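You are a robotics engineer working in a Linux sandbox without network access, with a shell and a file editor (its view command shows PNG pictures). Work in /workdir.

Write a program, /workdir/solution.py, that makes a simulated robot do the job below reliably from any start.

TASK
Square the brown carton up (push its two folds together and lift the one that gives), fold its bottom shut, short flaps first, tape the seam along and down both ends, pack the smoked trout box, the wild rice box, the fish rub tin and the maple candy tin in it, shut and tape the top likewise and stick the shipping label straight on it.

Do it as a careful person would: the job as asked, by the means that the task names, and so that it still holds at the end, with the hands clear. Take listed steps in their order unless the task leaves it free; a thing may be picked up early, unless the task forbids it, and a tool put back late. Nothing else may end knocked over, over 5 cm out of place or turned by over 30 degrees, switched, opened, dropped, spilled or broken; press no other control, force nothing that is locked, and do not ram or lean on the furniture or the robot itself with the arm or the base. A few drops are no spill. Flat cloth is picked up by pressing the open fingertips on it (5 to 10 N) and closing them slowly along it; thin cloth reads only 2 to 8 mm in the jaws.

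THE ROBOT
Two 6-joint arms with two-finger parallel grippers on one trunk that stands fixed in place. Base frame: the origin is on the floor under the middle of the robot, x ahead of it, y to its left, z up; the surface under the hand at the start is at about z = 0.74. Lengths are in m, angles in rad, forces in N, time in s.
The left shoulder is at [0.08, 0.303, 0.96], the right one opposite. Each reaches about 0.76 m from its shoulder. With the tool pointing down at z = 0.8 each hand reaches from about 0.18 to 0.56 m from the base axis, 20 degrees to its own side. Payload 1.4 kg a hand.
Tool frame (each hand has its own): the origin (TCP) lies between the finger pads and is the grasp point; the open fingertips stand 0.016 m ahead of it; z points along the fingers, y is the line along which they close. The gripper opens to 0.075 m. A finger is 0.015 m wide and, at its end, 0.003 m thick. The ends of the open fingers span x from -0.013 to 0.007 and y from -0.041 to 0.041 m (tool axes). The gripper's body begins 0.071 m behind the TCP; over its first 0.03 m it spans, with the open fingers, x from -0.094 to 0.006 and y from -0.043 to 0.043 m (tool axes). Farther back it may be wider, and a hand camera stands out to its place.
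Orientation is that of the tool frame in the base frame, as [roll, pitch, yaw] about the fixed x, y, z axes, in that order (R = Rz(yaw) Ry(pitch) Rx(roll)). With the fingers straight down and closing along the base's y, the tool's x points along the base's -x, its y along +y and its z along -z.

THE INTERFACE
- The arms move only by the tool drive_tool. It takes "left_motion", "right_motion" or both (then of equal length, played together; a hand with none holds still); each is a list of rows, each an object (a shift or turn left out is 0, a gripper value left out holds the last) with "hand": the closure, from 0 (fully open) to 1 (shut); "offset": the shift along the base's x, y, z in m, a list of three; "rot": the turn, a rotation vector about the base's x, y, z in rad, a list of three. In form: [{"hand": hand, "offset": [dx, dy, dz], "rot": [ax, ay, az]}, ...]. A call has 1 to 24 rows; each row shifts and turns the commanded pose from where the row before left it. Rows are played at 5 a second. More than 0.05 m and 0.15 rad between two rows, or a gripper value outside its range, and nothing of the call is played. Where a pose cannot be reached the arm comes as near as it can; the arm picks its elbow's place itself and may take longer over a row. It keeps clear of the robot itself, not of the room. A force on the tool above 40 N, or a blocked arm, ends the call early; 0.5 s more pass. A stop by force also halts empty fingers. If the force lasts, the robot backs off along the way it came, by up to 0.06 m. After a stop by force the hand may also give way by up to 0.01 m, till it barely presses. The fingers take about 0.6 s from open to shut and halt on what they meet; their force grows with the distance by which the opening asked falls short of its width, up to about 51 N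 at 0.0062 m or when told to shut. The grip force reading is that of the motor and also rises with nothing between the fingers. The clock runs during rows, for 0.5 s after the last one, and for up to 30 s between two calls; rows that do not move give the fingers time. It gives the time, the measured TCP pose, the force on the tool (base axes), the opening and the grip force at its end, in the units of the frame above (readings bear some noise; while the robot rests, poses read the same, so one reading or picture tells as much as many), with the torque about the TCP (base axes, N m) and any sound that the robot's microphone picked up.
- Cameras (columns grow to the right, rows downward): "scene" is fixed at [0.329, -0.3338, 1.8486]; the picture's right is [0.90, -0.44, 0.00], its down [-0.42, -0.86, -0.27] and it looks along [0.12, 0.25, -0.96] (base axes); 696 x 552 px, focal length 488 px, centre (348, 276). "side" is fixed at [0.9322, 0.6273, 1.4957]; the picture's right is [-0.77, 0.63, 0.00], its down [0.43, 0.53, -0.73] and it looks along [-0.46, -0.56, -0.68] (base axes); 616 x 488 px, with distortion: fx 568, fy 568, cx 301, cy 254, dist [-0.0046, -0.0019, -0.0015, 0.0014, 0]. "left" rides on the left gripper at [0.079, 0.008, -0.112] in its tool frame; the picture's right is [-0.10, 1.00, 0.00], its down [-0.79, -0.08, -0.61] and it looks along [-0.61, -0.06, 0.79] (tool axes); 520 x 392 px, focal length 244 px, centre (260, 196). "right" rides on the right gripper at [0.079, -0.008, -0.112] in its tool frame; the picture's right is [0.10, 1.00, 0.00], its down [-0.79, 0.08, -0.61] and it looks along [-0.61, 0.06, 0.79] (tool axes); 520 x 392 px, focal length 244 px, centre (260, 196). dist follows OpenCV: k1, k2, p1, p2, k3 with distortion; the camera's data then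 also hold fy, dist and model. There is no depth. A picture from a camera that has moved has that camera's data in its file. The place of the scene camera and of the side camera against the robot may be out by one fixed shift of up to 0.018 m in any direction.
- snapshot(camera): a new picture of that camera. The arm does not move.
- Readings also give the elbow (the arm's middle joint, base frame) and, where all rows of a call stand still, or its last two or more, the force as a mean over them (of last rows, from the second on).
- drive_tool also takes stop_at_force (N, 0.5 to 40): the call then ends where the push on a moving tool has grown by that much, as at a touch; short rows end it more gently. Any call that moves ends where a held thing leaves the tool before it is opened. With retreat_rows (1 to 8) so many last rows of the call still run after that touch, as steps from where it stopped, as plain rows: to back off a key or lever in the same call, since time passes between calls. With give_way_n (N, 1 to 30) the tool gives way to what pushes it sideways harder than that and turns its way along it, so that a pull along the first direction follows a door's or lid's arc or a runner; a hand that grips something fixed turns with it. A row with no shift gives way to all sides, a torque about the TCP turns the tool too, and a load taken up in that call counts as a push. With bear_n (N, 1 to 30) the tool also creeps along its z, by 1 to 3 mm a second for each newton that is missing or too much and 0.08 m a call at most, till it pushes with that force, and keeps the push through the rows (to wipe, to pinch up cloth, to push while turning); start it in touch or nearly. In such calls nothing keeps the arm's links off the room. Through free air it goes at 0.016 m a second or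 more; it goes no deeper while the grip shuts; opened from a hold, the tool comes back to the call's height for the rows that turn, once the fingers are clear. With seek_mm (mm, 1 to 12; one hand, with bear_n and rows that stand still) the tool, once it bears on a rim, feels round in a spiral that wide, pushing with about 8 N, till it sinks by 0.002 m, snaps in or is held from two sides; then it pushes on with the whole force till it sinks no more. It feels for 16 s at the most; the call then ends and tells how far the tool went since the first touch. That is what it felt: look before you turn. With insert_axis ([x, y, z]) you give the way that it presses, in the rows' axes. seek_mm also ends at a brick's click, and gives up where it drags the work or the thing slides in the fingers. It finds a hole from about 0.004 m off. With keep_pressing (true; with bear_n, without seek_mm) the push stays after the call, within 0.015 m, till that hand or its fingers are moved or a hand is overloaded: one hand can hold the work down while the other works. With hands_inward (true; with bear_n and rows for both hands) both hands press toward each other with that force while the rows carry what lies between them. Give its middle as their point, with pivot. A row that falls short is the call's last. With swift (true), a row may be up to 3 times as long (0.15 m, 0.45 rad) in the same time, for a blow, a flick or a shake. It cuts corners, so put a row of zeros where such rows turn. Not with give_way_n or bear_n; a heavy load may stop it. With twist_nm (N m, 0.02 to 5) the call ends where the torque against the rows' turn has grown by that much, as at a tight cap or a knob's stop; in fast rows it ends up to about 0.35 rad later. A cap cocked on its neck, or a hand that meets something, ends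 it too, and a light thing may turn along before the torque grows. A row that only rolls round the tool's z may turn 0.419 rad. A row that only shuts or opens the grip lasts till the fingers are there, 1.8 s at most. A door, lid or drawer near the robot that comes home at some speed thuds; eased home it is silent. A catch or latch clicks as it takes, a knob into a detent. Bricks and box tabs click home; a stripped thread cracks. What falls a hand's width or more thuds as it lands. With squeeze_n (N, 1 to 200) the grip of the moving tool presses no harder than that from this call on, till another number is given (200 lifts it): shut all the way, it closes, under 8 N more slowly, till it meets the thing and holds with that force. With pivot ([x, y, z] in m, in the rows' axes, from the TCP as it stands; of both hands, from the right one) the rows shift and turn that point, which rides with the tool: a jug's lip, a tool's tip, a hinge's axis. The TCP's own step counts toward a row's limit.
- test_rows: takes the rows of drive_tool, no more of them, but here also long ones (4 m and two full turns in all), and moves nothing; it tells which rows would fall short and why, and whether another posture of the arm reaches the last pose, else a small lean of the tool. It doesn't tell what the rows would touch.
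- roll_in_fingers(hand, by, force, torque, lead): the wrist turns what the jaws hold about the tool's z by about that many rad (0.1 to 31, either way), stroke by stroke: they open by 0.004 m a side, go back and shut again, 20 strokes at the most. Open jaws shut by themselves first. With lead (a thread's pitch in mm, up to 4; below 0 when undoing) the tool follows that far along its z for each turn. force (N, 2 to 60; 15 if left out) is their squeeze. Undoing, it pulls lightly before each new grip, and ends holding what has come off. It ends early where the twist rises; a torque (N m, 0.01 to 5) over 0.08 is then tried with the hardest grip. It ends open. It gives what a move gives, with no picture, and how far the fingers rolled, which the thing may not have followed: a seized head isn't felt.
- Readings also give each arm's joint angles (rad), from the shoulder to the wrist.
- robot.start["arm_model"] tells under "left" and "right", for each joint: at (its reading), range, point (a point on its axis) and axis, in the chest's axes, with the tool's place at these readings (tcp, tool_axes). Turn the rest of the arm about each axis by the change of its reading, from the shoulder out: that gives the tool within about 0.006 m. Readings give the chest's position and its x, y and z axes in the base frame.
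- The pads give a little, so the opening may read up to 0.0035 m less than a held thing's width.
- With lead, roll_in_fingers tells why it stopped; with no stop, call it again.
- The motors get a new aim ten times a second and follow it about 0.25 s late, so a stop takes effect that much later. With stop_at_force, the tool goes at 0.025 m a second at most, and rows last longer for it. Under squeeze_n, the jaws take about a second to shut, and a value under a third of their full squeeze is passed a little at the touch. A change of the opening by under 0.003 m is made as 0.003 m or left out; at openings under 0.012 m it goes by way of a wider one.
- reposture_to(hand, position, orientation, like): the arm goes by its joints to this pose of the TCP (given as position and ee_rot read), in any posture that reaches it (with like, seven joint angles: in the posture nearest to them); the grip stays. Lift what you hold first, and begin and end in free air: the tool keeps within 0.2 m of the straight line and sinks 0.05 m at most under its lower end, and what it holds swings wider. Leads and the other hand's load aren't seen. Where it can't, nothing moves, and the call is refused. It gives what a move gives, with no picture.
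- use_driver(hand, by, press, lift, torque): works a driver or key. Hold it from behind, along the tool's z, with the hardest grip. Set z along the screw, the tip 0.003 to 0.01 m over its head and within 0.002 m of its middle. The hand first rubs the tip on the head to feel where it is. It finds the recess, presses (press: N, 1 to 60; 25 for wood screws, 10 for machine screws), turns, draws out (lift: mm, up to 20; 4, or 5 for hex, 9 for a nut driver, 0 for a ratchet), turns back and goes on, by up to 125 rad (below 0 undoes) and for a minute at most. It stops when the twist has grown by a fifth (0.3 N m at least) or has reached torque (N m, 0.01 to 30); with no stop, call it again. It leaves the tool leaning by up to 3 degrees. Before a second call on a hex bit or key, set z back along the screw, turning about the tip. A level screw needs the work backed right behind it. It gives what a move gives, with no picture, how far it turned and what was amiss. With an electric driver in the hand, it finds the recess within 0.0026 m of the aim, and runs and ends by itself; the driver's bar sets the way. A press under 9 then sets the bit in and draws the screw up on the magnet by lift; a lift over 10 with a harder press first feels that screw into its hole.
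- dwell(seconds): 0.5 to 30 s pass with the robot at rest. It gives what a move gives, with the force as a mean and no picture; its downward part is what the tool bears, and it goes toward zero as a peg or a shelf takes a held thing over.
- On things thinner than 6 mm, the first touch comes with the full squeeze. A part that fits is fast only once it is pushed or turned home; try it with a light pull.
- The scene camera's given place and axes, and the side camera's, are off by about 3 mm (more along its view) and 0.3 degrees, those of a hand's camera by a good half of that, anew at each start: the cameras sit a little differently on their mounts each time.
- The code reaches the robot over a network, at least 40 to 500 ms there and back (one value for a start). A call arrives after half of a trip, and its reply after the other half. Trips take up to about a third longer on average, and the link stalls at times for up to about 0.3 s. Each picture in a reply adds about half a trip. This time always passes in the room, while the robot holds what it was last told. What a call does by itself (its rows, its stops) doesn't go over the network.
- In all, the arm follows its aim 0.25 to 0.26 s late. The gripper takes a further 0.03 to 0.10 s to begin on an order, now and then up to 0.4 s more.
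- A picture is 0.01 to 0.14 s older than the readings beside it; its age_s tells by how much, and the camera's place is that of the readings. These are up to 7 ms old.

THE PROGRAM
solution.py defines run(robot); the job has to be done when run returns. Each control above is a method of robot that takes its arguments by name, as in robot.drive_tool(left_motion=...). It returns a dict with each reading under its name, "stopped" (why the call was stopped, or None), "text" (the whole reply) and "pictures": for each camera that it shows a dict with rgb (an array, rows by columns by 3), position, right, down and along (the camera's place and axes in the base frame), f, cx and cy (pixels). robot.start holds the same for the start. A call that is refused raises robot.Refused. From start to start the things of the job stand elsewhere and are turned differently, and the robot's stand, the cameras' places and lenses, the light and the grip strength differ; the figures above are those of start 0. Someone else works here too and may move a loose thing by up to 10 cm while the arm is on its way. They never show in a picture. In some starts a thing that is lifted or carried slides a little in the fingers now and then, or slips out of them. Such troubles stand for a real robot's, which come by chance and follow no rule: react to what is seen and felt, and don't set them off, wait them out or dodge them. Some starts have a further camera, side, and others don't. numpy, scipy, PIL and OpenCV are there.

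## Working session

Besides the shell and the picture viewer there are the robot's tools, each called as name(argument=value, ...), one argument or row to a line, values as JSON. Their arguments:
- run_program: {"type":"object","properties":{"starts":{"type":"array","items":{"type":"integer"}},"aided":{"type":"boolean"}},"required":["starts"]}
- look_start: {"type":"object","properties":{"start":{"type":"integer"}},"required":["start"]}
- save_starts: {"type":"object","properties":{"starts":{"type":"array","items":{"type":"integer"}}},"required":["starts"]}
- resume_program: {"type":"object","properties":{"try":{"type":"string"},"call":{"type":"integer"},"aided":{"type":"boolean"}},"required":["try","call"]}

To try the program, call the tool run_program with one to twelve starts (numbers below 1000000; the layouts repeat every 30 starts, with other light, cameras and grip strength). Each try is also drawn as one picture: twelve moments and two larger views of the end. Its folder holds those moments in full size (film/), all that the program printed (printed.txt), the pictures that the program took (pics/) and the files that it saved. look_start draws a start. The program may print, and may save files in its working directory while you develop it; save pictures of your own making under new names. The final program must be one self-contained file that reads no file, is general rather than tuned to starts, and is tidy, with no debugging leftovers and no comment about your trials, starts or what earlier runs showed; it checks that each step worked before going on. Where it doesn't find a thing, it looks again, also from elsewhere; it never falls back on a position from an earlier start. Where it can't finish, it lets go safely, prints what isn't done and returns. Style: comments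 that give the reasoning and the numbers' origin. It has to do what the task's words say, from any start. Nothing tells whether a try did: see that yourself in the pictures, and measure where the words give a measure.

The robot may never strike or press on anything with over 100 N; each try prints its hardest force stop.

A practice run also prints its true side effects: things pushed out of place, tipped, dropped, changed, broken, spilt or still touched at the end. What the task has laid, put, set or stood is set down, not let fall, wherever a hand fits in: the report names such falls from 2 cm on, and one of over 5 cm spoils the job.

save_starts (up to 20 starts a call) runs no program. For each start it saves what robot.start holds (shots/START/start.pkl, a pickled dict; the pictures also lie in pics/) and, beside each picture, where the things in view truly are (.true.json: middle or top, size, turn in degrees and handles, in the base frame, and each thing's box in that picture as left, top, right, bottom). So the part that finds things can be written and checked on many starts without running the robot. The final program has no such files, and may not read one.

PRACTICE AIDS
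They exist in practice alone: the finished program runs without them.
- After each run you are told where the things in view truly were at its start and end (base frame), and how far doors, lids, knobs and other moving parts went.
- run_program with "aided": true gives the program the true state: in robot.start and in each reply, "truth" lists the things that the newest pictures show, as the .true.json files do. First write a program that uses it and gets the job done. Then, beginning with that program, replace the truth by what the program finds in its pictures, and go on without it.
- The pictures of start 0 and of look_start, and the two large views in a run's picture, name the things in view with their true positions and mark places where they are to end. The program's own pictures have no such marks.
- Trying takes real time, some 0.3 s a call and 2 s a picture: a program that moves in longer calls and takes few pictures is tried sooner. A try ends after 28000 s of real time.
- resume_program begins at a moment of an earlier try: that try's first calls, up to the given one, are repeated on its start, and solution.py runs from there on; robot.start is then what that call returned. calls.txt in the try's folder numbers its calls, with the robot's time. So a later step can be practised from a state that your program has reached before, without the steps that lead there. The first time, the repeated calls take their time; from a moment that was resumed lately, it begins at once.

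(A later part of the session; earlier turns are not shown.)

```bash
cd /workdir && cat parts/85_* parts/88_* parts/90_*; cat dev.py devsol.py; cat t2.py t3.py
```

```text
# ---------------------------------------------------------------- turning over and packing

def turn_over(rig, bench):
    """Clamp the end walls between the hands, lift, and roll the left wrist by half a turn.

    The left hand's two fingertips drive the carton; the right's shut tips are its other bearing.
    """
    def clamp(place, height, roll, push=0.0, gap=0.0):
        box = Box(place, height)
        axis = turn(box.across, 3) @ box.along
        left_R = turn(axis, roll) @ frame(-axis, -Z)
        right_R = level(place.heading + 82, 22, 80)
        half = HALF_L + CARD + gap
        return {"left": Way(tip_at(box.origin + axis * half, left_R), left_R, closure(0.045), -axis * push),
                "right": Way(tip_at(box.origin - axis * half, right_R, 0.002), right_R, 1, axis * push)}

    # The lower fingertip is just on the wall. Lifted to `high`, the flaps swing clear of the table.
    held, high = RIM_UPSIDE_DOWN - WALL + 0.034, 0.905
    for _ in range(3):
        rig.park(*SIDE)
        start = see_shut(rig, bench.carton, RIM_UPSIDE_DOWN + CARD)
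        above = clamp(start, held + 0.1, -90, gap=0.04)
        rig.travel(**{hand: arm.swing(arm.raised(*above[hand][:3])) for hand, arm in rig.arms.items()})
        rig.move(**clamp(start, held, -90, gap=0.025))
        rig.settle(*SIDE)
        if still_there(rig, shut(RIM_UPSIDE_DOWN), start):
            break
        rig.move(**{hand: arm.rise(0.98) for hand, arm in rig.arms.items()})
    else:
        raise Failed("the carton does not stay put")
    rig.move(**together(clamp(start, held, -90), clamp(start, held, -90, 8)), step=0.01)
    rig.move(**clamp(start, high, -90, 8), step=0.015)
    for f in (0.25, 0.5, 0.75, 1):
        place = Place(start.p + (TURNED_AT.p - start.p) * f, start.heading + (TURNED_AT.heading - start.heading) * f)
        rig.move(**clamp(place, high, -90 + 180 * f, 8), swivel=0.1)
    low = TABLE + RIM_UPSIDE_DOWN + CARD - held
    rig.move(**clamp(TURNED_AT, low + 0.015, 90, 8), step=0.015)
    rig.move(**clamp(TURNED_AT, low - 0.008, 90, 8), step=0.008)
    rig.move(**together(clamp(TURNED_AT, low - 0.004, 90), clamp(TURNED_AT, low, 90, gap=0.03)), step=0.012)
    rig.move(**{hand: arm.rise(1.0) for hand, arm in rig.arms.items()})
    bench.carton = TURNED_AT


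# Across, along, the TCP's height, the tool's yaw against the carton, and its roll. The right short
# flap will be folded deep inside, so that end stays empty. The boxes lie across the middle, rice on
# trout, and the tins stand at the left end, where the hand leans away from the long walls.
PLACES_INSIDE = {TROUT: (-0.042, 0, 0.804, 0, 0), RICE: (-0.04, 0, 0.816, 0, 0),
                 FISH_RUB: (-0.035, 0.066, 0.802, -90, -10), MAPLE: (0.035, 0.066, 0.802, -90, 10)}


def put_inside(rig, box, good):
    arm = rig.left
    across, along, height, yaw, roll = PLACES_INSIDE[good]
    p, R = at_height(box.at(across, along), height), down(box.heading + yaw, 0, roll)
    # Carried level, as it was taken, so that its far end clears the flaps.
    over = arm.raised(at_height(p, 0.98), down(box.heading + yaw, PACKING_HOLDS[good][0], roll))
    rig.move(left=[arm.rise(0.98), over], step=0.04, swivel=0.14)
    rig.settle("left")
    if not has_good(rig, good):
        let_go(rig, "left", 0.075)
        return False
    rig.move(left=[arm.raised(at_height(p, 0.92), R), arm.raised(at_height(p, 0.87), R)], step=0.02)
    rig.settle("left")
    rig.move(left=[Way(p + Z * 0.02, R), Way(p, R)], step=0.012)
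    let_go(rig, "left", good.width + 0.013)
    rig.move(left=[arm.raised(at_height(p, 0.88), R), over])
    return True


def pack(rig, bench):
    carry_by_flaps(rig, bench, RIM_UPRIGHT, PACK_AT)
    rig.move(left=Way(grip=0.5), right=Way(grip=0.5))
    rig.move(**{hand: arm.rise(1.0) for hand, arm in rig.arms.items()})
    rig.park(*SIDE)
    for good in GOODS:
        for _ in range(4):
            set_goods_aside(rig, bench, GRID[..., 1] - GOODS_FROM_Y + 0.05)
            bench.carton, _ = see_open(rig, bench.carton, RIM_UPRIGHT)
            hold = best_hold(rig.left, bench, good, bench.goods[good], True)
            if take_good(rig, bench, good, hold) and put_inside(rig, Box(bench.carton, RIM_UPRIGHT), good):
                del bench.goods[good]
                break
        else:
            raise Failed(f"the {good.name} could not be packed")


# ---------------------------------------------------------------- the label

def label_tool(p, heading, dip):
    """Fingertips at p, one over the other, pointing along the heading; the camera is to their left."""
    R = frame(turn(ahead(heading + 90), dip) @ ahead(heading), ahead(heading + 90))
    return Way(tip_at(p, R), R)


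def take_label(rig):
    """Pinch the end that stands 24 mm out of the feeder, as flatly as the arm can, and draw it off."""
    arm = rig.right
    for _ in range(3):
        rig.park("right")
        label = find(rig, "shipping label", spot_label, "right")
        along = ahead(label.heading)
        end = at_height(label.p, LABEL_HEIGHT) - along * 0.038
        dip = max(range(40, 71, 5), key=lambda dip: min(0.1, arm.margin(*label_tool(end, label.heading, dip)[:2])))
        p, R = label_tool(end, label.heading, dip)[:2]
        ready = p - R[:, 2] * 0.06
        rig.travel(right=arm.swing(arm.raised(ready + Z * 0.08, R, closure(0.04))) + [arm.raised(ready, R)])
        rig.settle("right")
        seen = spot_label(rig.look("right"))
        if not seen or norm(seen.p - label.p) < 0.012:
            rig.move(right=Way(p, R), step=0.012)
            rig.settle("right")
            # Its glue side sticks to the lower finger, so the hand rises as that finger comes in.
            rig.move(right=[Way(p + Z * up, R, grip) for up, grip in ((0.004, 0.7), (0.008, 0.85), (0.012, 1))], hold=3)
            rig.move(right=[arm.raised(p - along * back + Z * up, R) for back, up in ((0.02, 0.025), (0.03, 0.06), (0.03, 0.14))], step=0.012)
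            return
        rig.move(right=arm.rise(0.98))
    raise Failed("the shipping label could not be taken")


def stick_label(rig, bench):
    """On the near flap, along the seam, as the leaflet shows it."""
    top = RIM_UPRIGHT + CARD
    rig.park(*SIDE)
    bench.carton = see_shut(rig, bench.carton, top)
    box, across = Box(bench.carton, top), -0.034

    def held(along, up, dip=25):
        return label_tool(box.at(across, along, up), box.heading + 90, dip)

    take_label(rig)
    rig.travel(right=rig.right.swing(held(-0.1, 0.13, 35), held(-0.04, 0.09)))
    rig.settle("right")
    # Its free end lands first. The lower finger's rib keeps the held end 15 mm up.
    rig.move(right=[held(-0.035, 0.06), held(-0.04, 0.045), held(-0.045, 0.03), held(-0.048, 0.015)], step=0.008)
    rig.move(left=rig.left.swing(LEFT_WAITS) + fingertip_way_in(box) + [fingertip(box, across, 0.025, 0.03)], step=0.035)
    rig.settle("left")
    rig.move(left=[fingertip(box, across, 0.025, 0), fingertip(box, across, 0.025, 0, 8)], step=0.012)
    rig.move(right=Way(grip=closure(0.011)))
    rig.move(right=[held(-0.06, 0.014), held(-0.09, 0.016), held(-0.12, 0.03)], step=0.008)
    rig.travel(right=rig.right.rise(0.98))
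    rig.park("right")
    for along in (0.0, -0.025, -0.048, 0.048):
        rig.move(left=[Way(push=ZERO), Way(rig.left.p + Z * 0.015), fingertip(box, across, along, 0.015),
                       fingertip(box, across, along, 0), fingertip(box, across, along, 0, 6)], step=0.015, hold=2)
    rig.move(left=[Way(push=ZERO)] + fingertip_way_in(box)[::-1], step=0.035)


def put_gun_back(rig, bench):
    """The carton now stands near where the gun lay, so it is first pushed to the left."""
    top = RIM_UPRIGHT + CARD
    rig.park(*SIDE)
    box = Box(see_shut(rig, bench.carton, top), TABLE + 0.05)
    R = down(box.heading + 90, 30)
    way = max(solid[:, 1].max() for solid in put(GUN_PLAN, bench.gun_home)) + 0.05 + HALF_L - box.origin[1]

    def pusher(along, up=0.0):
        return Way(tip_at(box.at(0, -HALF_L - 0.012 + along, up), R), R, 0)

    if way > 0:
        rig.travel(right=rig.right.swing(pusher(-0.03, 0.16)) + [pusher(-0.03)])
        rig.move(right=pusher(way + 0.02), step=0.012)
        rig.move(right=[pusher(way - 0.02), rig.right.raised(*pusher(way - 0.04, 0.16)[:2])])
    move_gun(rig, bench, bench.gun_home)


# ---------------------------------------------------------------- the job

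STEPS = (("lay the tape gun ready", lay_gun_ready), ("make room", clear_table),
         ("square the carton up", square_up), ("stand it bottom up", stand_up),
         ("fold its bottom shut", shut_bottom), ("tape its bottom", tape_bottom),
         ("turn it upright", turn_over), ("pack the goods", pack),
         ("fold its top shut", shut_top), ("tape its top", tape_top),
         ("stick the label on", stick_label), ("put the tape gun back", put_gun_back))


def withdraw(rig):
    """Set down what a hand still carries where it was taken, and bring both hands clear."""
    for hand, arm in rig.arms.items():
        try:
            if arm.origin:
                rig.move(**{hand: arm.rise(1.05)})
                set_down(rig, hand, *arm.origin, 0.075)
            else:
                let_go(rig, hand, max(arm.opening, 0.03))
                rig.move(**{hand: arm.rise(1.05)})
            rig.park(hand)
        except Failed as trouble:
            print(f"The {hand} hand could not be brought clear: {trouble}.")


def run(robot):
    rig, done = Rig(robot), 0
    try:
        bench = survey(rig)
        for _, step in STEPS:
            step(rig, bench)
            done += 1
        rig.park(*SIDE)
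        print("The carton is packed, taped and labelled.")
    except Failed as trouble:
        print(f"Stopped because {trouble}. Not done: {'; '.join(name for name, _ in STEPS[done:])}.")
        withdraw(rig)
# Development harness: records every call, logs moves against the truth, replays records for resuming.
import sys,os,pickle,traceback,copy,time,glob
import numpy as np, cv2
import sol
from sol import *
class Diverged(BaseException): pass
def pack_reply(r):
    r=dict(r)
    if r.get('pictures'): r['pictures']={k:dict(v,rgb=cv2.imencode('.png',np.asarray(v['rgb']),[cv2.IMWRITE_PNG_COMPRESSION,1])[1]) for k,v in r['pictures'].items()}
    return r
def unpack_reply(r):
    r=dict(r)
    if r.get('pictures'): r['pictures']={k:dict(v,rgb=cv2.imdecode(v['rgb'],1)) for k,v in r['pictures'].items()}
    return r
def load(d):
    """all records of a run, with those of the runs that it resumed"""
    out={}
    with open(d+'/rec.pkl','rb') as f:
        while True:
            try: x=pickle.load(f)
            except Exception: break
            if x[0]=='parent': out.update({n:v for n,v in load(x[1]).items() if n<=x[2]})
            else: out[x[0]]=x[1:]
    return out
def same(a,b):
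    if isinstance(a,dict): return isinstance(b,dict) and a.keys()==b.keys() and all(same(a[k],b[k]) for k in a)
    if isinstance(a,list): return isinstance(b,list) and len(a)==len(b) and all(map(same,a,b))
    if isinstance(a,float): return abs(a-b)<TOL[0]
    return a==b
EXP=[]; LAST=[1e9]; TOL=[2e-4]; SNAPS={}; PEEK={}
class Refused(Exception): pass
class Proxy:
    def __init__(s,robot,rec=None,upto=0,n=0,out=None):
        s.robot,s.rec,s.upto,s.n,s.out=robot,rec,upto,n,out
        s.Refused=robot.Refused if robot else Refused
        s.start=unpack_reply(rec[0][2]) if rec else robot.start
        s.real=rec[upto][2].get('real',upto) if rec else 0; s.truth={}; s.time=0; s.note(s.start)
        if out and not rec: s.write((0,'start',{},pack_reply(s.start)))
    def peek(s,cam,name):
        s.real+=1
        try: cv2.imwrite('peek_%s_%s.png'%(name,cam),np.asarray(s.robot.snapshot(camera=cam)['pictures'][cam]['rgb'])[...,::-1])
        except s.Refused: s.real-=1
    def write(s,x):
        with open(s.out,'ab') as f: pickle.dump(x,f)
    def note(s,r):
        s.time=r.get('time',s.time)
        if 'truth' in r: s.truth={t['name'].replace('brown carton ',''):t for t in r['truth']}
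    def __getattr__(s,c):
        if c not in('drive_tool','snapshot','dwell'): raise AttributeError(c)
        def f(**a):
            if s.n<s.upto:
                c0,a0,r=s.rec[s.n+1]
                if not s.robot and (c0!=c or not same(a0,a)): raise Diverged()
                r=unpack_reply(r)
            elif not s.robot or s.n>=LAST[0]: raise Diverged()
            else:
                r=getattr(s.robot,c)(**a); s.real+=1; s.write((s.n+1,c,a,dict(pack_reply(r),real=s.real)))
                for cam in SNAPS.get(s.n+1,()): s.peek(cam,'%d'%(s.n+1))
            s.n+=1; s.note(r); return r
        return f
LOG=['log.txt']
def log(*a):
    with open(LOG[0],'a') as f: print(*a,file=f)
def where(depth=2,skip=('move','play','travel','roll','call','look','wrapped','settle','park','let_go')):
    f=sys._getframe(depth); o=[]
    while f and len(o)<1:
        if f.f_code.co_filename.endswith(('sol.py','solution.py')) and f.f_code.co_name not in skip and f.f_code.co_name[0]!='<': o.append('%s:%d'%(f.f_code.co_name,f.f_lineno))
        f=f.f_back
    return '<'.join(o)
def mm(v): return ','.join('%d'%round(x*1e3) for x in v)
def carton(T):
    """true middle, heading"""
    if 'left wall' in T and 'right wall' in T:
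        l,r=vec(*T['left wall']['centre']),vec(*T['right wall']['centre'])
        return (l+r)/2,wrap(heading_of(l-r)-90,180)
def state(T):
    c=carton(T); o=''
    if c: o='c %s h%.1f t%d w%.0f'%(mm(c[0]),c[1],T.get('brown carton',{}).get('tilt',-1),T['left wall']['now'])
    for e in('bottom','top'):
        a=[T.get('%s %s flap'%(w,e),{}).get('now') for w in('left','right','front','back')]
        if any(x is not None and abs(x)>1.5 for x in a) and not all(x is None or abs(x-90)<1.5 for x in a): o+=' %s[%s]'%(e[0].upper(),' '.join('-' if x is None else '%.0f'%x for x in a))
    return o
def thing(T,n):
    t=T.get(n)
    return '%s y%d t%d'%(mm(t['handles'][0] if 'handles' in t else t['centre']),t['yaw'],t['tilt']) if t else '-'
def show(x):
    if isinstance(x,Place): return '%s h%.1f'%(mm(x.p[:2]),x.heading)
    if isinstance(x,(tuple,list,np.ndarray)): return '('+' '.join(map(show,x))+')'
    if isinstance(x,(float,np.floating)): return '%.3g'%x
    return str(x)
def instrument(px):
    M=Rig.move; last=['']
    def wrapped(self,left=None,right=None,*a,**k):
        if EXP and px.n>=px.upto:
            f=sys._getframe(1); L={}
            while f: L={**f.f_locals,**L}; f=f.f_back
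            EXP.pop()(self,L); raise Diverged()
        n0=px.n; h0=len(self.heard)
        try: return M(self,left,right,*a,**k)
        finally:
            w=where(); o='%d %.0fs %s'%(px.n,px.time,w)+('*' if sys._getframe(1).f_code.co_name=='settle' else '')
            for h,ways in(('left',left),('right',right)):
                if ways is not None: A=self.arms[h]; o+=' %s[%s r%.0f w%.1f]'%(h[0].upper(),mm(A.lag()),math.degrees(norm(rotvec(A.pose()[1]@A.R.T))),A.opening*1e3)+(' D%d'%(norm(A.sent[0]-A.pose()[0])*1e3) if norm(A.sent[0]-A.pose()[0])>.08 else '')
            s=state(px.truth)
            if any(k in w for k in('gun','set_down','lay_tape','tape_seam')): s+=' G '+thing(px.truth,'blue tape gun')
            if 'label' in w: s+=' Lb '+thing(px.truth,'shipping label')
            if any(k in w for k in('good','inside')): s+=' | '+' | '.join(thing(px.truth,g.name) for g in GOODS)
            if s!=last[0]: o+=' '+s
            if px.robot and px.n>px.upto:
                for key,cams in PEEK.items():
                    if w.startswith(key) and sys._getframe(1).f_code.co_name!='settle':
                        for cam in cams: px.peek(cam,'%d'%px.n)
            last[0]=s; log(o,self.heard[h0:].replace('\n',' ')[:60])
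    Rig.move=wrapped
    def spy(name,true):
        F=getattr(sol,name)
        def wrapped(*a,**k):
            r=F(*a,**k); log('%d  = %s %s %s'%(px.n,name,show(r),true(*a))); return r
        setattr(sol,name,wrapped)
    spy('spot_good',lambda v,g:'%s %s T %s'%(v.hand or'',g.name[:5],thing(px.truth,g.name)))
    spy('spot_gun',lambda v:'%s T %s'%(v.hand or'',thing(px.truth,'blue tape gun')))
    spy('spot_label',lambda v:'%s T %s'%(v.hand or'',thing(px.truth,'shipping label')))
    def flat(v):
        t=px.truth.get('brown carton'); return 'T %s h%d'%(mm((vec(*t['centre'])-.08*ahead(t['yaw']+180))[:2]),wrap(t['yaw']+90)) if t else ''
    spy('spot_flat',flat); spy('fit_carton',lambda *a:'T '+state(px.truth))
    for n in('still_there',)+tuple(getattr(sol,n).__name__ for n in dir(sol) if n.startswith('is_') and n!='is_tin'): spy(n,lambda *a:'')
    A=sol.adjust
    def adjust(views):
        key='/workdir/v/adj_%x.pkl'%int(sum(int(v.rgb[::7,::7].sum())*(i+1) for i,v in enumerate(views)))
        r=pickle.load(open(key,'rb')) if os.path.exists(key) else A(views); pickle.dump(r,open(key,'wb'))
        log('  = adjust miss %.2f scene %s'%(r[1],mm(r[0][0,:3])),*[np.degrees(r[0][i,6:12]).round(1) for i in(1,2)]); return r
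    sol.adjust=adjust
def go(px,ck=None,stop=99,save=None,after=None):
    instrument(px)
    try:
        if ck: k0,px.n,rig,bench=pickle.load(open(ck,'rb')); rig.robot=px
        else: rig=Rig(px); k0=0; bench=survey(rig)
        for k,(name,step) in enumerate(STEPS):
            if k<k0: continue
            if save: rig.robot=None; pickle.dump((k,px.n,rig,bench),open(save,'wb')); rig.robot=px
            if k>=stop: break
            log('== %d %s (call %d, %.0f s)'%(k,name,px.n,px.time)); step(rig,bench)
        else: rig.park(*SIDE)
        if after: after(rig,bench)
        log('== END',px.n,px.time); ok='ok'
    except Failed as e:
        ok='FAILED %s @%s'%(e,' '.join('%s:%d'%(f.name,f.lineno) for f in traceback.extract_tb(e.__traceback__)[1:] if f.name not in('wrapped','move','play'))); log('==',px.n,ok)
    except Exception: ok=traceback.format_exc()[-500:]; log(ok)
    if px.robot:
        print(px.n,ok[:200])
        if ok!='ok':
            for cam in('scene','side'):
                try: px.snapshot(camera=cam)
                except Exception: pass
def run(robot,stop=99,after=None,last=1e9):
    LAST[0]=last
    try: run1(robot,stop,after)
    except Diverged: pass
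def run1(robot,stop,after):
    """resume/START.pkl, if there, says what to resume"""
    start=os.getcwd().split('_start')[-1]; cfg='/workdir/resume/%s.pkl'%start
    if robot.start['time']>0:
        parent,upto,ck=pickle.load(open(cfg,'rb')); px=Proxy(robot,load(parent),upto,out='rec.pkl'); px.write(('parent',parent,upto)); go(px,ck,stop,after=after)
    else: go(Proxy(robot,out='rec.pkl'),None,stop,after=after)
import sys; sys.path.insert(0,'/workdir')
import dev
def run(robot): dev.run(robot,STOP)
STOP=99
from views import *
np.set_printoptions(precision=2,suppress=True,linewidth=220)
def meas(view,box,points):
    logs=np.log(cv2.GaussianBlur(view.rgb.astype(np.float32),(0,0),1.0)+8)
    c=sample(logs,view.project([[p+box.across*a for p in points] for a in (-0.042,-0.009,0.009,0.042)]))
    st=c[1:3,None]-c[None,::3]; st-=0.6*st.mean(-1,keepdims=True)
    return np.linalg.norm(st,axis=-1).min((0,1))
for s,k in ((0,6),(14,10),(16,10),(5,10),(10,6)):
    d='runs/089_start%d'%s; rig,rec=calibrated(d); top=CARD+(RIM_UPSIDE_DOWN if k==6 else RIM_UPRIGHT)
    v=view_at(rig,rec,next_snap(rec,step_call(d,k))); pl,_,m=fit_carton(v,lambda:shut(top),SHUT_AT); box=Box(pl,top)
    print(s,k,meas(v,box,[box.at(0,l) for l in np.linspace(-.098,.098,13)]))
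for d,top in (('runs/090_start0',RIM_UPRIGHT+CARD),('runs/091_start2',RIM_UPRIGHT+CARD),('runs/092_start0',RIM_UPSIDE_DOWN+CARD),('runs/093_start23',RIM_UPSIDE_DOWN+CARD)):
    rig,rec=calibrated(d); n=max(k for k in rec if rec[k][0]=='snapshot' and rec[k][1]['camera']=='scene'); v=view_at(rig,rec,n); pl,_,m=fit_carton(v,lambda:shut(top),SHUT_AT); box=Box(pl,top)
    for h,side in SIDE.items():
        k=max(k for k in rec if rec[k][0]=='snapshot' and rec[k][1]['camera']==h)
        print(d[5:],h,meas(view_at(rig,rec,k),box,[box.at(0,side*(HALF_L+CARD),-u) for u in np.arange(.01,.1,.01)]))
from views import *
np.set_printoptions(precision=4,suppress=True,linewidth=220)
rig,rec=calibrated('runs/094_start10')
def fit(view,p,R,HUB,free=False):
    logs=np.log(cv2.GaussianBlur(view.rgb.astype(np.float32),(0,0),1.0)+8); warm=logs[...,0]-logs[...,2]
    gaps=np.array([-.006,-.003,-.001,.001,.003,.006])
    rings=np.array([[ahead(a)*(HUB+g) for a in range(90,271,6)] for g in gaps])+vec(ROLL[0]-TAPING_GRIP,-ROLL[1],-0.024)
    def score(x):
        return (sample(warm,view.project(p+(rings+(x[0],x[1],x[3] if free else 0))@(R@turn(Y,x[2])).T)).mean(1)*np.sign(gaps)).mean()
    return climb(score,(0,0,0,0),(.004,.004,3,.004),6)
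for n in (481,497,499,501):
    v=view_at(rig,rec,n); p,R=rig.right.pose(); t=[t for t in rec[n][2]['truth'] if 'gun' in t['name']][0]
    h=R.T@(vec(*t['handles'][0])-p); c=R.T@(vec(*t['centre'])-vec(*t['handles'][0]))
    print(n,'handle',h,'tilt %.1f'%-math.degrees(math.atan2(c[2],c[0])),[fit(v,p,R,H)[0][:3] for H in(.038,.040)],fit(v,p,R,.04,True))
```

```bash
cd /workdir; cat views.py dry.py mk lg st; for s in 21 9 0 2 5 8 14 16 19; do echo == $s; grep -h "fit_carton" runs/089_start$s/log.txt | sed -n '5,9p' | cut -c1-170; done
```

```text
# views.py RUN[_S] pattern: replay with the recorded replies (no comparison) is not possible after changes, so rebuild calibrated views from the log's calibration
import dev,sys,glob,re,pickle,os
from sol import *
import sol
def calibrated(d):
    """a Rig with the run's calibration, and the records"""
    rec=dev.load(d); px=dev.Proxy(None,rec,max(rec)); rig=Rig(px)
    def adj(views):
        key='/workdir/v/adj_%x.pkl'%int(sum(int(v.rgb[::7,::7].sum())*(i+1) for i,v in enumerate(views))); return pickle.load(open(key,'rb'))
    sol.adjust=adj; dev.TOL[0]=1; calibrate(rig); return rig,rec
def view_at(rig,rec,n):
    m=max(k for k in rec if k<=n and 'left_position' in rec[k][2])
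    for a in rig.arms.values(): a.update(rec[m][2])
    cam=rec[n][1]['camera']; v=View(dev.unpack_reply(rec[n][2])['pictures'][cam],rig.arms.get(cam))
    return v.corrected(rig.mounts[cam],rig.arms.get(cam))
def truth_at(rec,n): return {t['name'].replace('brown carton ',''):t for t in rec[n][2].get('truth',[])}
def step_call(d,k):
    m=re.search(r'^== %d .*call (\d+)'%k,open(d+'/log.txt').read(),re.M); return int(m.group(1)) if m else None
def next_snap(rec,n,cam='scene'): return min(k for k in rec if k>n and rec[k][0]=='snapshot' and rec[k][1]['camera']==cam)
# kinematic dry run of sol.py on the true layouts: ideal robot, scripted vision. Reports IK margins, arm gaps, low swings.
import sys,inspect,collections,pickle
import sol, tp, cap
from sol import *
from scipy.spatial.transform import Rotation as Rot
worst=collections.defaultdict(lambda:[9,9,None,None]); calls=[0]; T=[0]
def where():
    f=sys._getframe(2); o=[]
    while f and len(o)<2:
        if f.f_code.co_filename.endswith('sol.py') and f.f_code.co_name not in('move','play','travel','park','roll','<dictcomp>'): o.append('%s:%d'%(f.f_code.co_name,f.f_lineno))
        f=f.f_back
    return '<'.join(o)
def one(s):
    st=pickle.load(open('shots/%d/start.pkl'%s,'rb'))
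    class Rb: start=st
    rig=Rig(Rb); b,L=tp.bench(s); low=[9]
    aim=Arm.aim
    def aim2(self,p,R,push):
        w=worst[where()]; m=self.margin(p,R)
        if m<w[0]: w[0]=m; q,sp=inverse(self.hand,p,R); k=np.minimum(q-LOWEST,HIGHEST-q); w[2]=(s,self.hand[0],int(np.argmin(k))+1 if k.min()<m+1e-6 else 'reach' if 8*sp<m+1e-6 else 'cam')
        out=aim(self,p,R,push); self.read_q=self.q-self.sag(self.q); self.read_pose=(p,R)
        g=cap.gap(*[cap.pts(cap.links(h,a.p,a.R)[1]) for h,a in rig.arms.items()])[0]
        if g<w[1]: w[1]=g; w[3]=s
        return out
    Arm.aim=aim2
    def play(rows): T[0]+=len(rows)*.2+.8*(1+len(rows)//24); rig.heard='snap'
    rig.play=play; rig.look=lambda *a:1; rig.settle=lambda *a:None
    sol.still_there=lambda *a:True; sol.has_gun=sol.has_good=sol.has_card=lambda *a:True
    sol.spot_gun=lambda v:b.gun; sol.spot_good=lambda v,g:b.goods[g]; sol.spot_flat=lambda v:b.flat; sol.spot_label=lambda v:L
    sol.see_lying=lambda r,g:(g,80); sol.see_shut=lambda r,g,z:g; sol.see_open=lambda r,g,*a,**k:(g,-10 if g is STAND_AT else 0)
    def sf(rig,a,e,h): slide(rig,a,e,h); b.flat=e
    sol.slide_flat=sf
    def mg(rig,b,goal): set_down(rig,'right',*gun_hold(goal,False,take_gun(rig,b,False,goal)),.05); b.gun=goal
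    sol.move_gun=mg
    try:
        rig.park(*SIDE)
        for n,f in STEPS[:STOP]: f(rig,b)
        rig.park(*SIDE)
    except Failed as e: print(s,e)
    Arm.aim=aim
slide=sol.slide_flat; STOP=int(sys.argv[1])
for s in (map(int,sys.argv[2:]) if sys.argv[2:] else range(30)): T[0]=0; one(s)
print('last: %.0f s'%T[0])
for k,w in worst.items():
    if w[0]<-.001 or w[1]<.112: print(k,'ik %.2f'%w[0],w[2],'gap %.3f'%w[1],w[3])
#!/bin/bash
cd /workdir; cat parts/*.py > sol.py; python3 -m pyflakes sol.py 2>/dev/null; python3 -c "import sol"
#!/bin/bash
# lg RUN_S from [to] : log lines without settles and calibration
d=$(ls -d /workdir/runs/$(printf %03d $((10#${1%_*})))_start${1#*_})
awk -v a=${2:-0} -v b=${3:-99999} '{n=($1=="==")?last:$1+0; last=n} n>=a&&n<=b' $d/log.txt | grep -v '^[0-9]* [0-9]*s [a-z_]*:[0-9]*\*' | grep -v ' calibrate:' | sed 's/^\([0-9]*\) [0-9]*s /\1 /; s/ w0.0//g; s/  */ /g' | cut -c1-${W:-190}
#!/bin/bash
# st RUN_S STEP [count] [skip]: log from a step's start
d=$(ls -d /workdir/runs/$(printf %03d $((10#${1%_*})))_start${1#*_})
n=$(grep -h "^== $2 [a-z]" $d/log.txt | head -1 | sed 's/.*call \([0-9]*\).*/\1/'); m=$(grep -h "^== $(($2+1)) [a-z]" $d/log.txt | head -1 | sed 's/.*call \([0-9]*\).*/\1/')
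W=${W:-140} ./lg $1 $((n+1+${4:-0})) $([ -n "$3" ] && echo $((n+$3+${4:-0})) || echo ${m:-99999}) | sed 's/ [a-z_]*_\([a-z]*\):/ \1:/; s/ t90 / /; s/ T\[[^]]*\]//'
== 21
205  = fit_carton (446,-107 h1.8 (0.156 55.9 98.6 101 4.75) 0.809) T  B[111 96 2 52] T[0 - 2 2]
223  = fit_carton (444,-106 h-1.4 (53.7 58.4 98.6 94.8 5.5) 0.748) T  B[89 95 51 52]
228  = fit_carton (444,-105 h-0.2 () 0.593) T  B[90 95 90 90]
== 9
200  = fit_carton (442,-112 h0.1 (9.69 53.8 95 95 4) 0.543) T c 442,-112,871 h0.8 t90 w92 B[110 95 1 51] T[0 - 2 -]
217  = fit_carton (437,-112 h-4.4 (53.4 49.6 95 93 5) 0.368) T c 440,-110,871 h-2.3 t90 w92 B[89 - 51 51]
222  = fit_carton (438,-108 h-1.4 () 0.449) T  B[90 95 90 90]
== 0
192  = fit_carton (444,-111 h1.6 (7.97 55.4 91.2 99.8 3) 0.919) T c 445,-108,871 h2.0 t90 w92 B[96 95 4 51]
210  = fit_carton (440,-110 h-1.6 (57.9 56.7 92.8 96.9 1.5) 0.897) T c 442,-108,871 h-1.3 t90 w92 B[89 95 51 51]
213  = fit_carton (440,-110 h-1.4 () 0.851) T  B[90 95 90 90]
263  = fit_carton (441,-111 h-1.4 () 0.946) T 
282  = fit_carton (421,-52 h6.1 (-5.62 0.469 1.09 -0.156 -1.25) 0.939) T 
== 2
208  = fit_carton (447,-108 h1.6 (5.16 55.6 94.8 95.2 2.75) 0.87) T c 452,-107,871 h1.8 t90 w92 B[96 95 5 52]
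226  = fit_carton (443,-109 h0.1 (57.6 54.2 94.7 94.8 3) 0.727) T  B[89 95 51 51]
230  = fit_carton (442,-110 h0.5 () 0.796) T  B[90 95 90 90]
292  = fit_carton (445,-114 h-0.1 () 0.96) T 
310  = fit_carton (404,-50 h6.4 (0.625 -2.81 -2.34 -0.156 -1.75) 0.947) T 
== 5
228  = fit_carton (448,-101 h1.6 (9.06 51.3 101 92.2 1.75) 0.562) T c 450,-105,871 h2.3 t90 w92 B[95 95 6 51]
245  = fit_carton (444,-102 h0.1 (52.8 51.2 95.2 95 2) 0.342) T c 448,-105,871 h0.3 t90 w92 B[89 95 51 51]
250  = fit_carton (443,-100 h0.9 () 0.592) T  B[90 95 90 90]
302  = fit_carton (445,-102 h0.5 () 0.95) T 
320  = fit_carton (408,-47 h6.2 (1.56 -2.97 -0.156 0.156 -2.5) 0.951) T 
== 8
== 14
233  = fit_carton (447,-111 h2.8 (0.781 57.4 94.5 97.8 2) 0.842) T c 447,-110,871 h2.6 t90 w92 B[113 95 0 51] T[0 - 3 -]
251  = fit_carton (443,-111 h-1.0 (56.5 57.3 94.1 95 2.5) 0.724) T c 444,-109,871 h-1.0 t90 w92 B[89 95 51 51]
256  = fit_carton (442,-111 h-0.2 () 0.785) T  B[90 95 90 90]
307  = fit_carton (444,-113 h-0.1 () 0.945) T 
326  = fit_carton (405,-50 h7.4 (0.469 -2.5 -1.88 0.312 -2.5) 0.922) T 
== 16
200  = fit_carton (447,-114 h2.2 (2.03 52 91.6 97 2) 0.925) T c 448,-110,871 h1.8 t90 w92 B[107 94 2 51] T[0 - 3 -]
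218  = fit_carton (442,-116 h0.9 (58.2 54 94.2 95 1.75) 0.902) T c 444,-112,871 h0.8 t90 w92 B[89 94 51 51]
223  = fit_carton (441,-115 h1.6 () 0.864) T  B[90 94 90 90]
285  = fit_carton (443,-117 h1.2 () 0.965) T 
303  = fit_carton (406,-56 h6.4 (0.312 -3.44 0 -2.03 -2) 0.967) T 
== 19
183  = fit_carton (441,-114 h-1.0 (1.09 54.6 94.8 95 4) 0.884) T c 441,-115,871 h-0.5 t90 w92 B[116 94 1 52] T[0 - 2 -]
200  = fit_carton (439,-112 h-2.5 (56.5 53.8 95 95 2.75) 0.839) T c 441,-112,871 h-3.1 t90 w92 B[89 94 51 52]
204  = fit_carton (440,-114 h-1.8 () 0.846) T  B[90 94 90 90] T[0 - -1 2]
259  = fit_carton (441,-115 h-1.8 () 0.964) T 
278  = fit_carton (410,-50 h5.1 (0.156 -32.7 -1.25 -0.156 -1.75) 0.918) T grep: runs/089_start8/log.txt: No such file or directory
```

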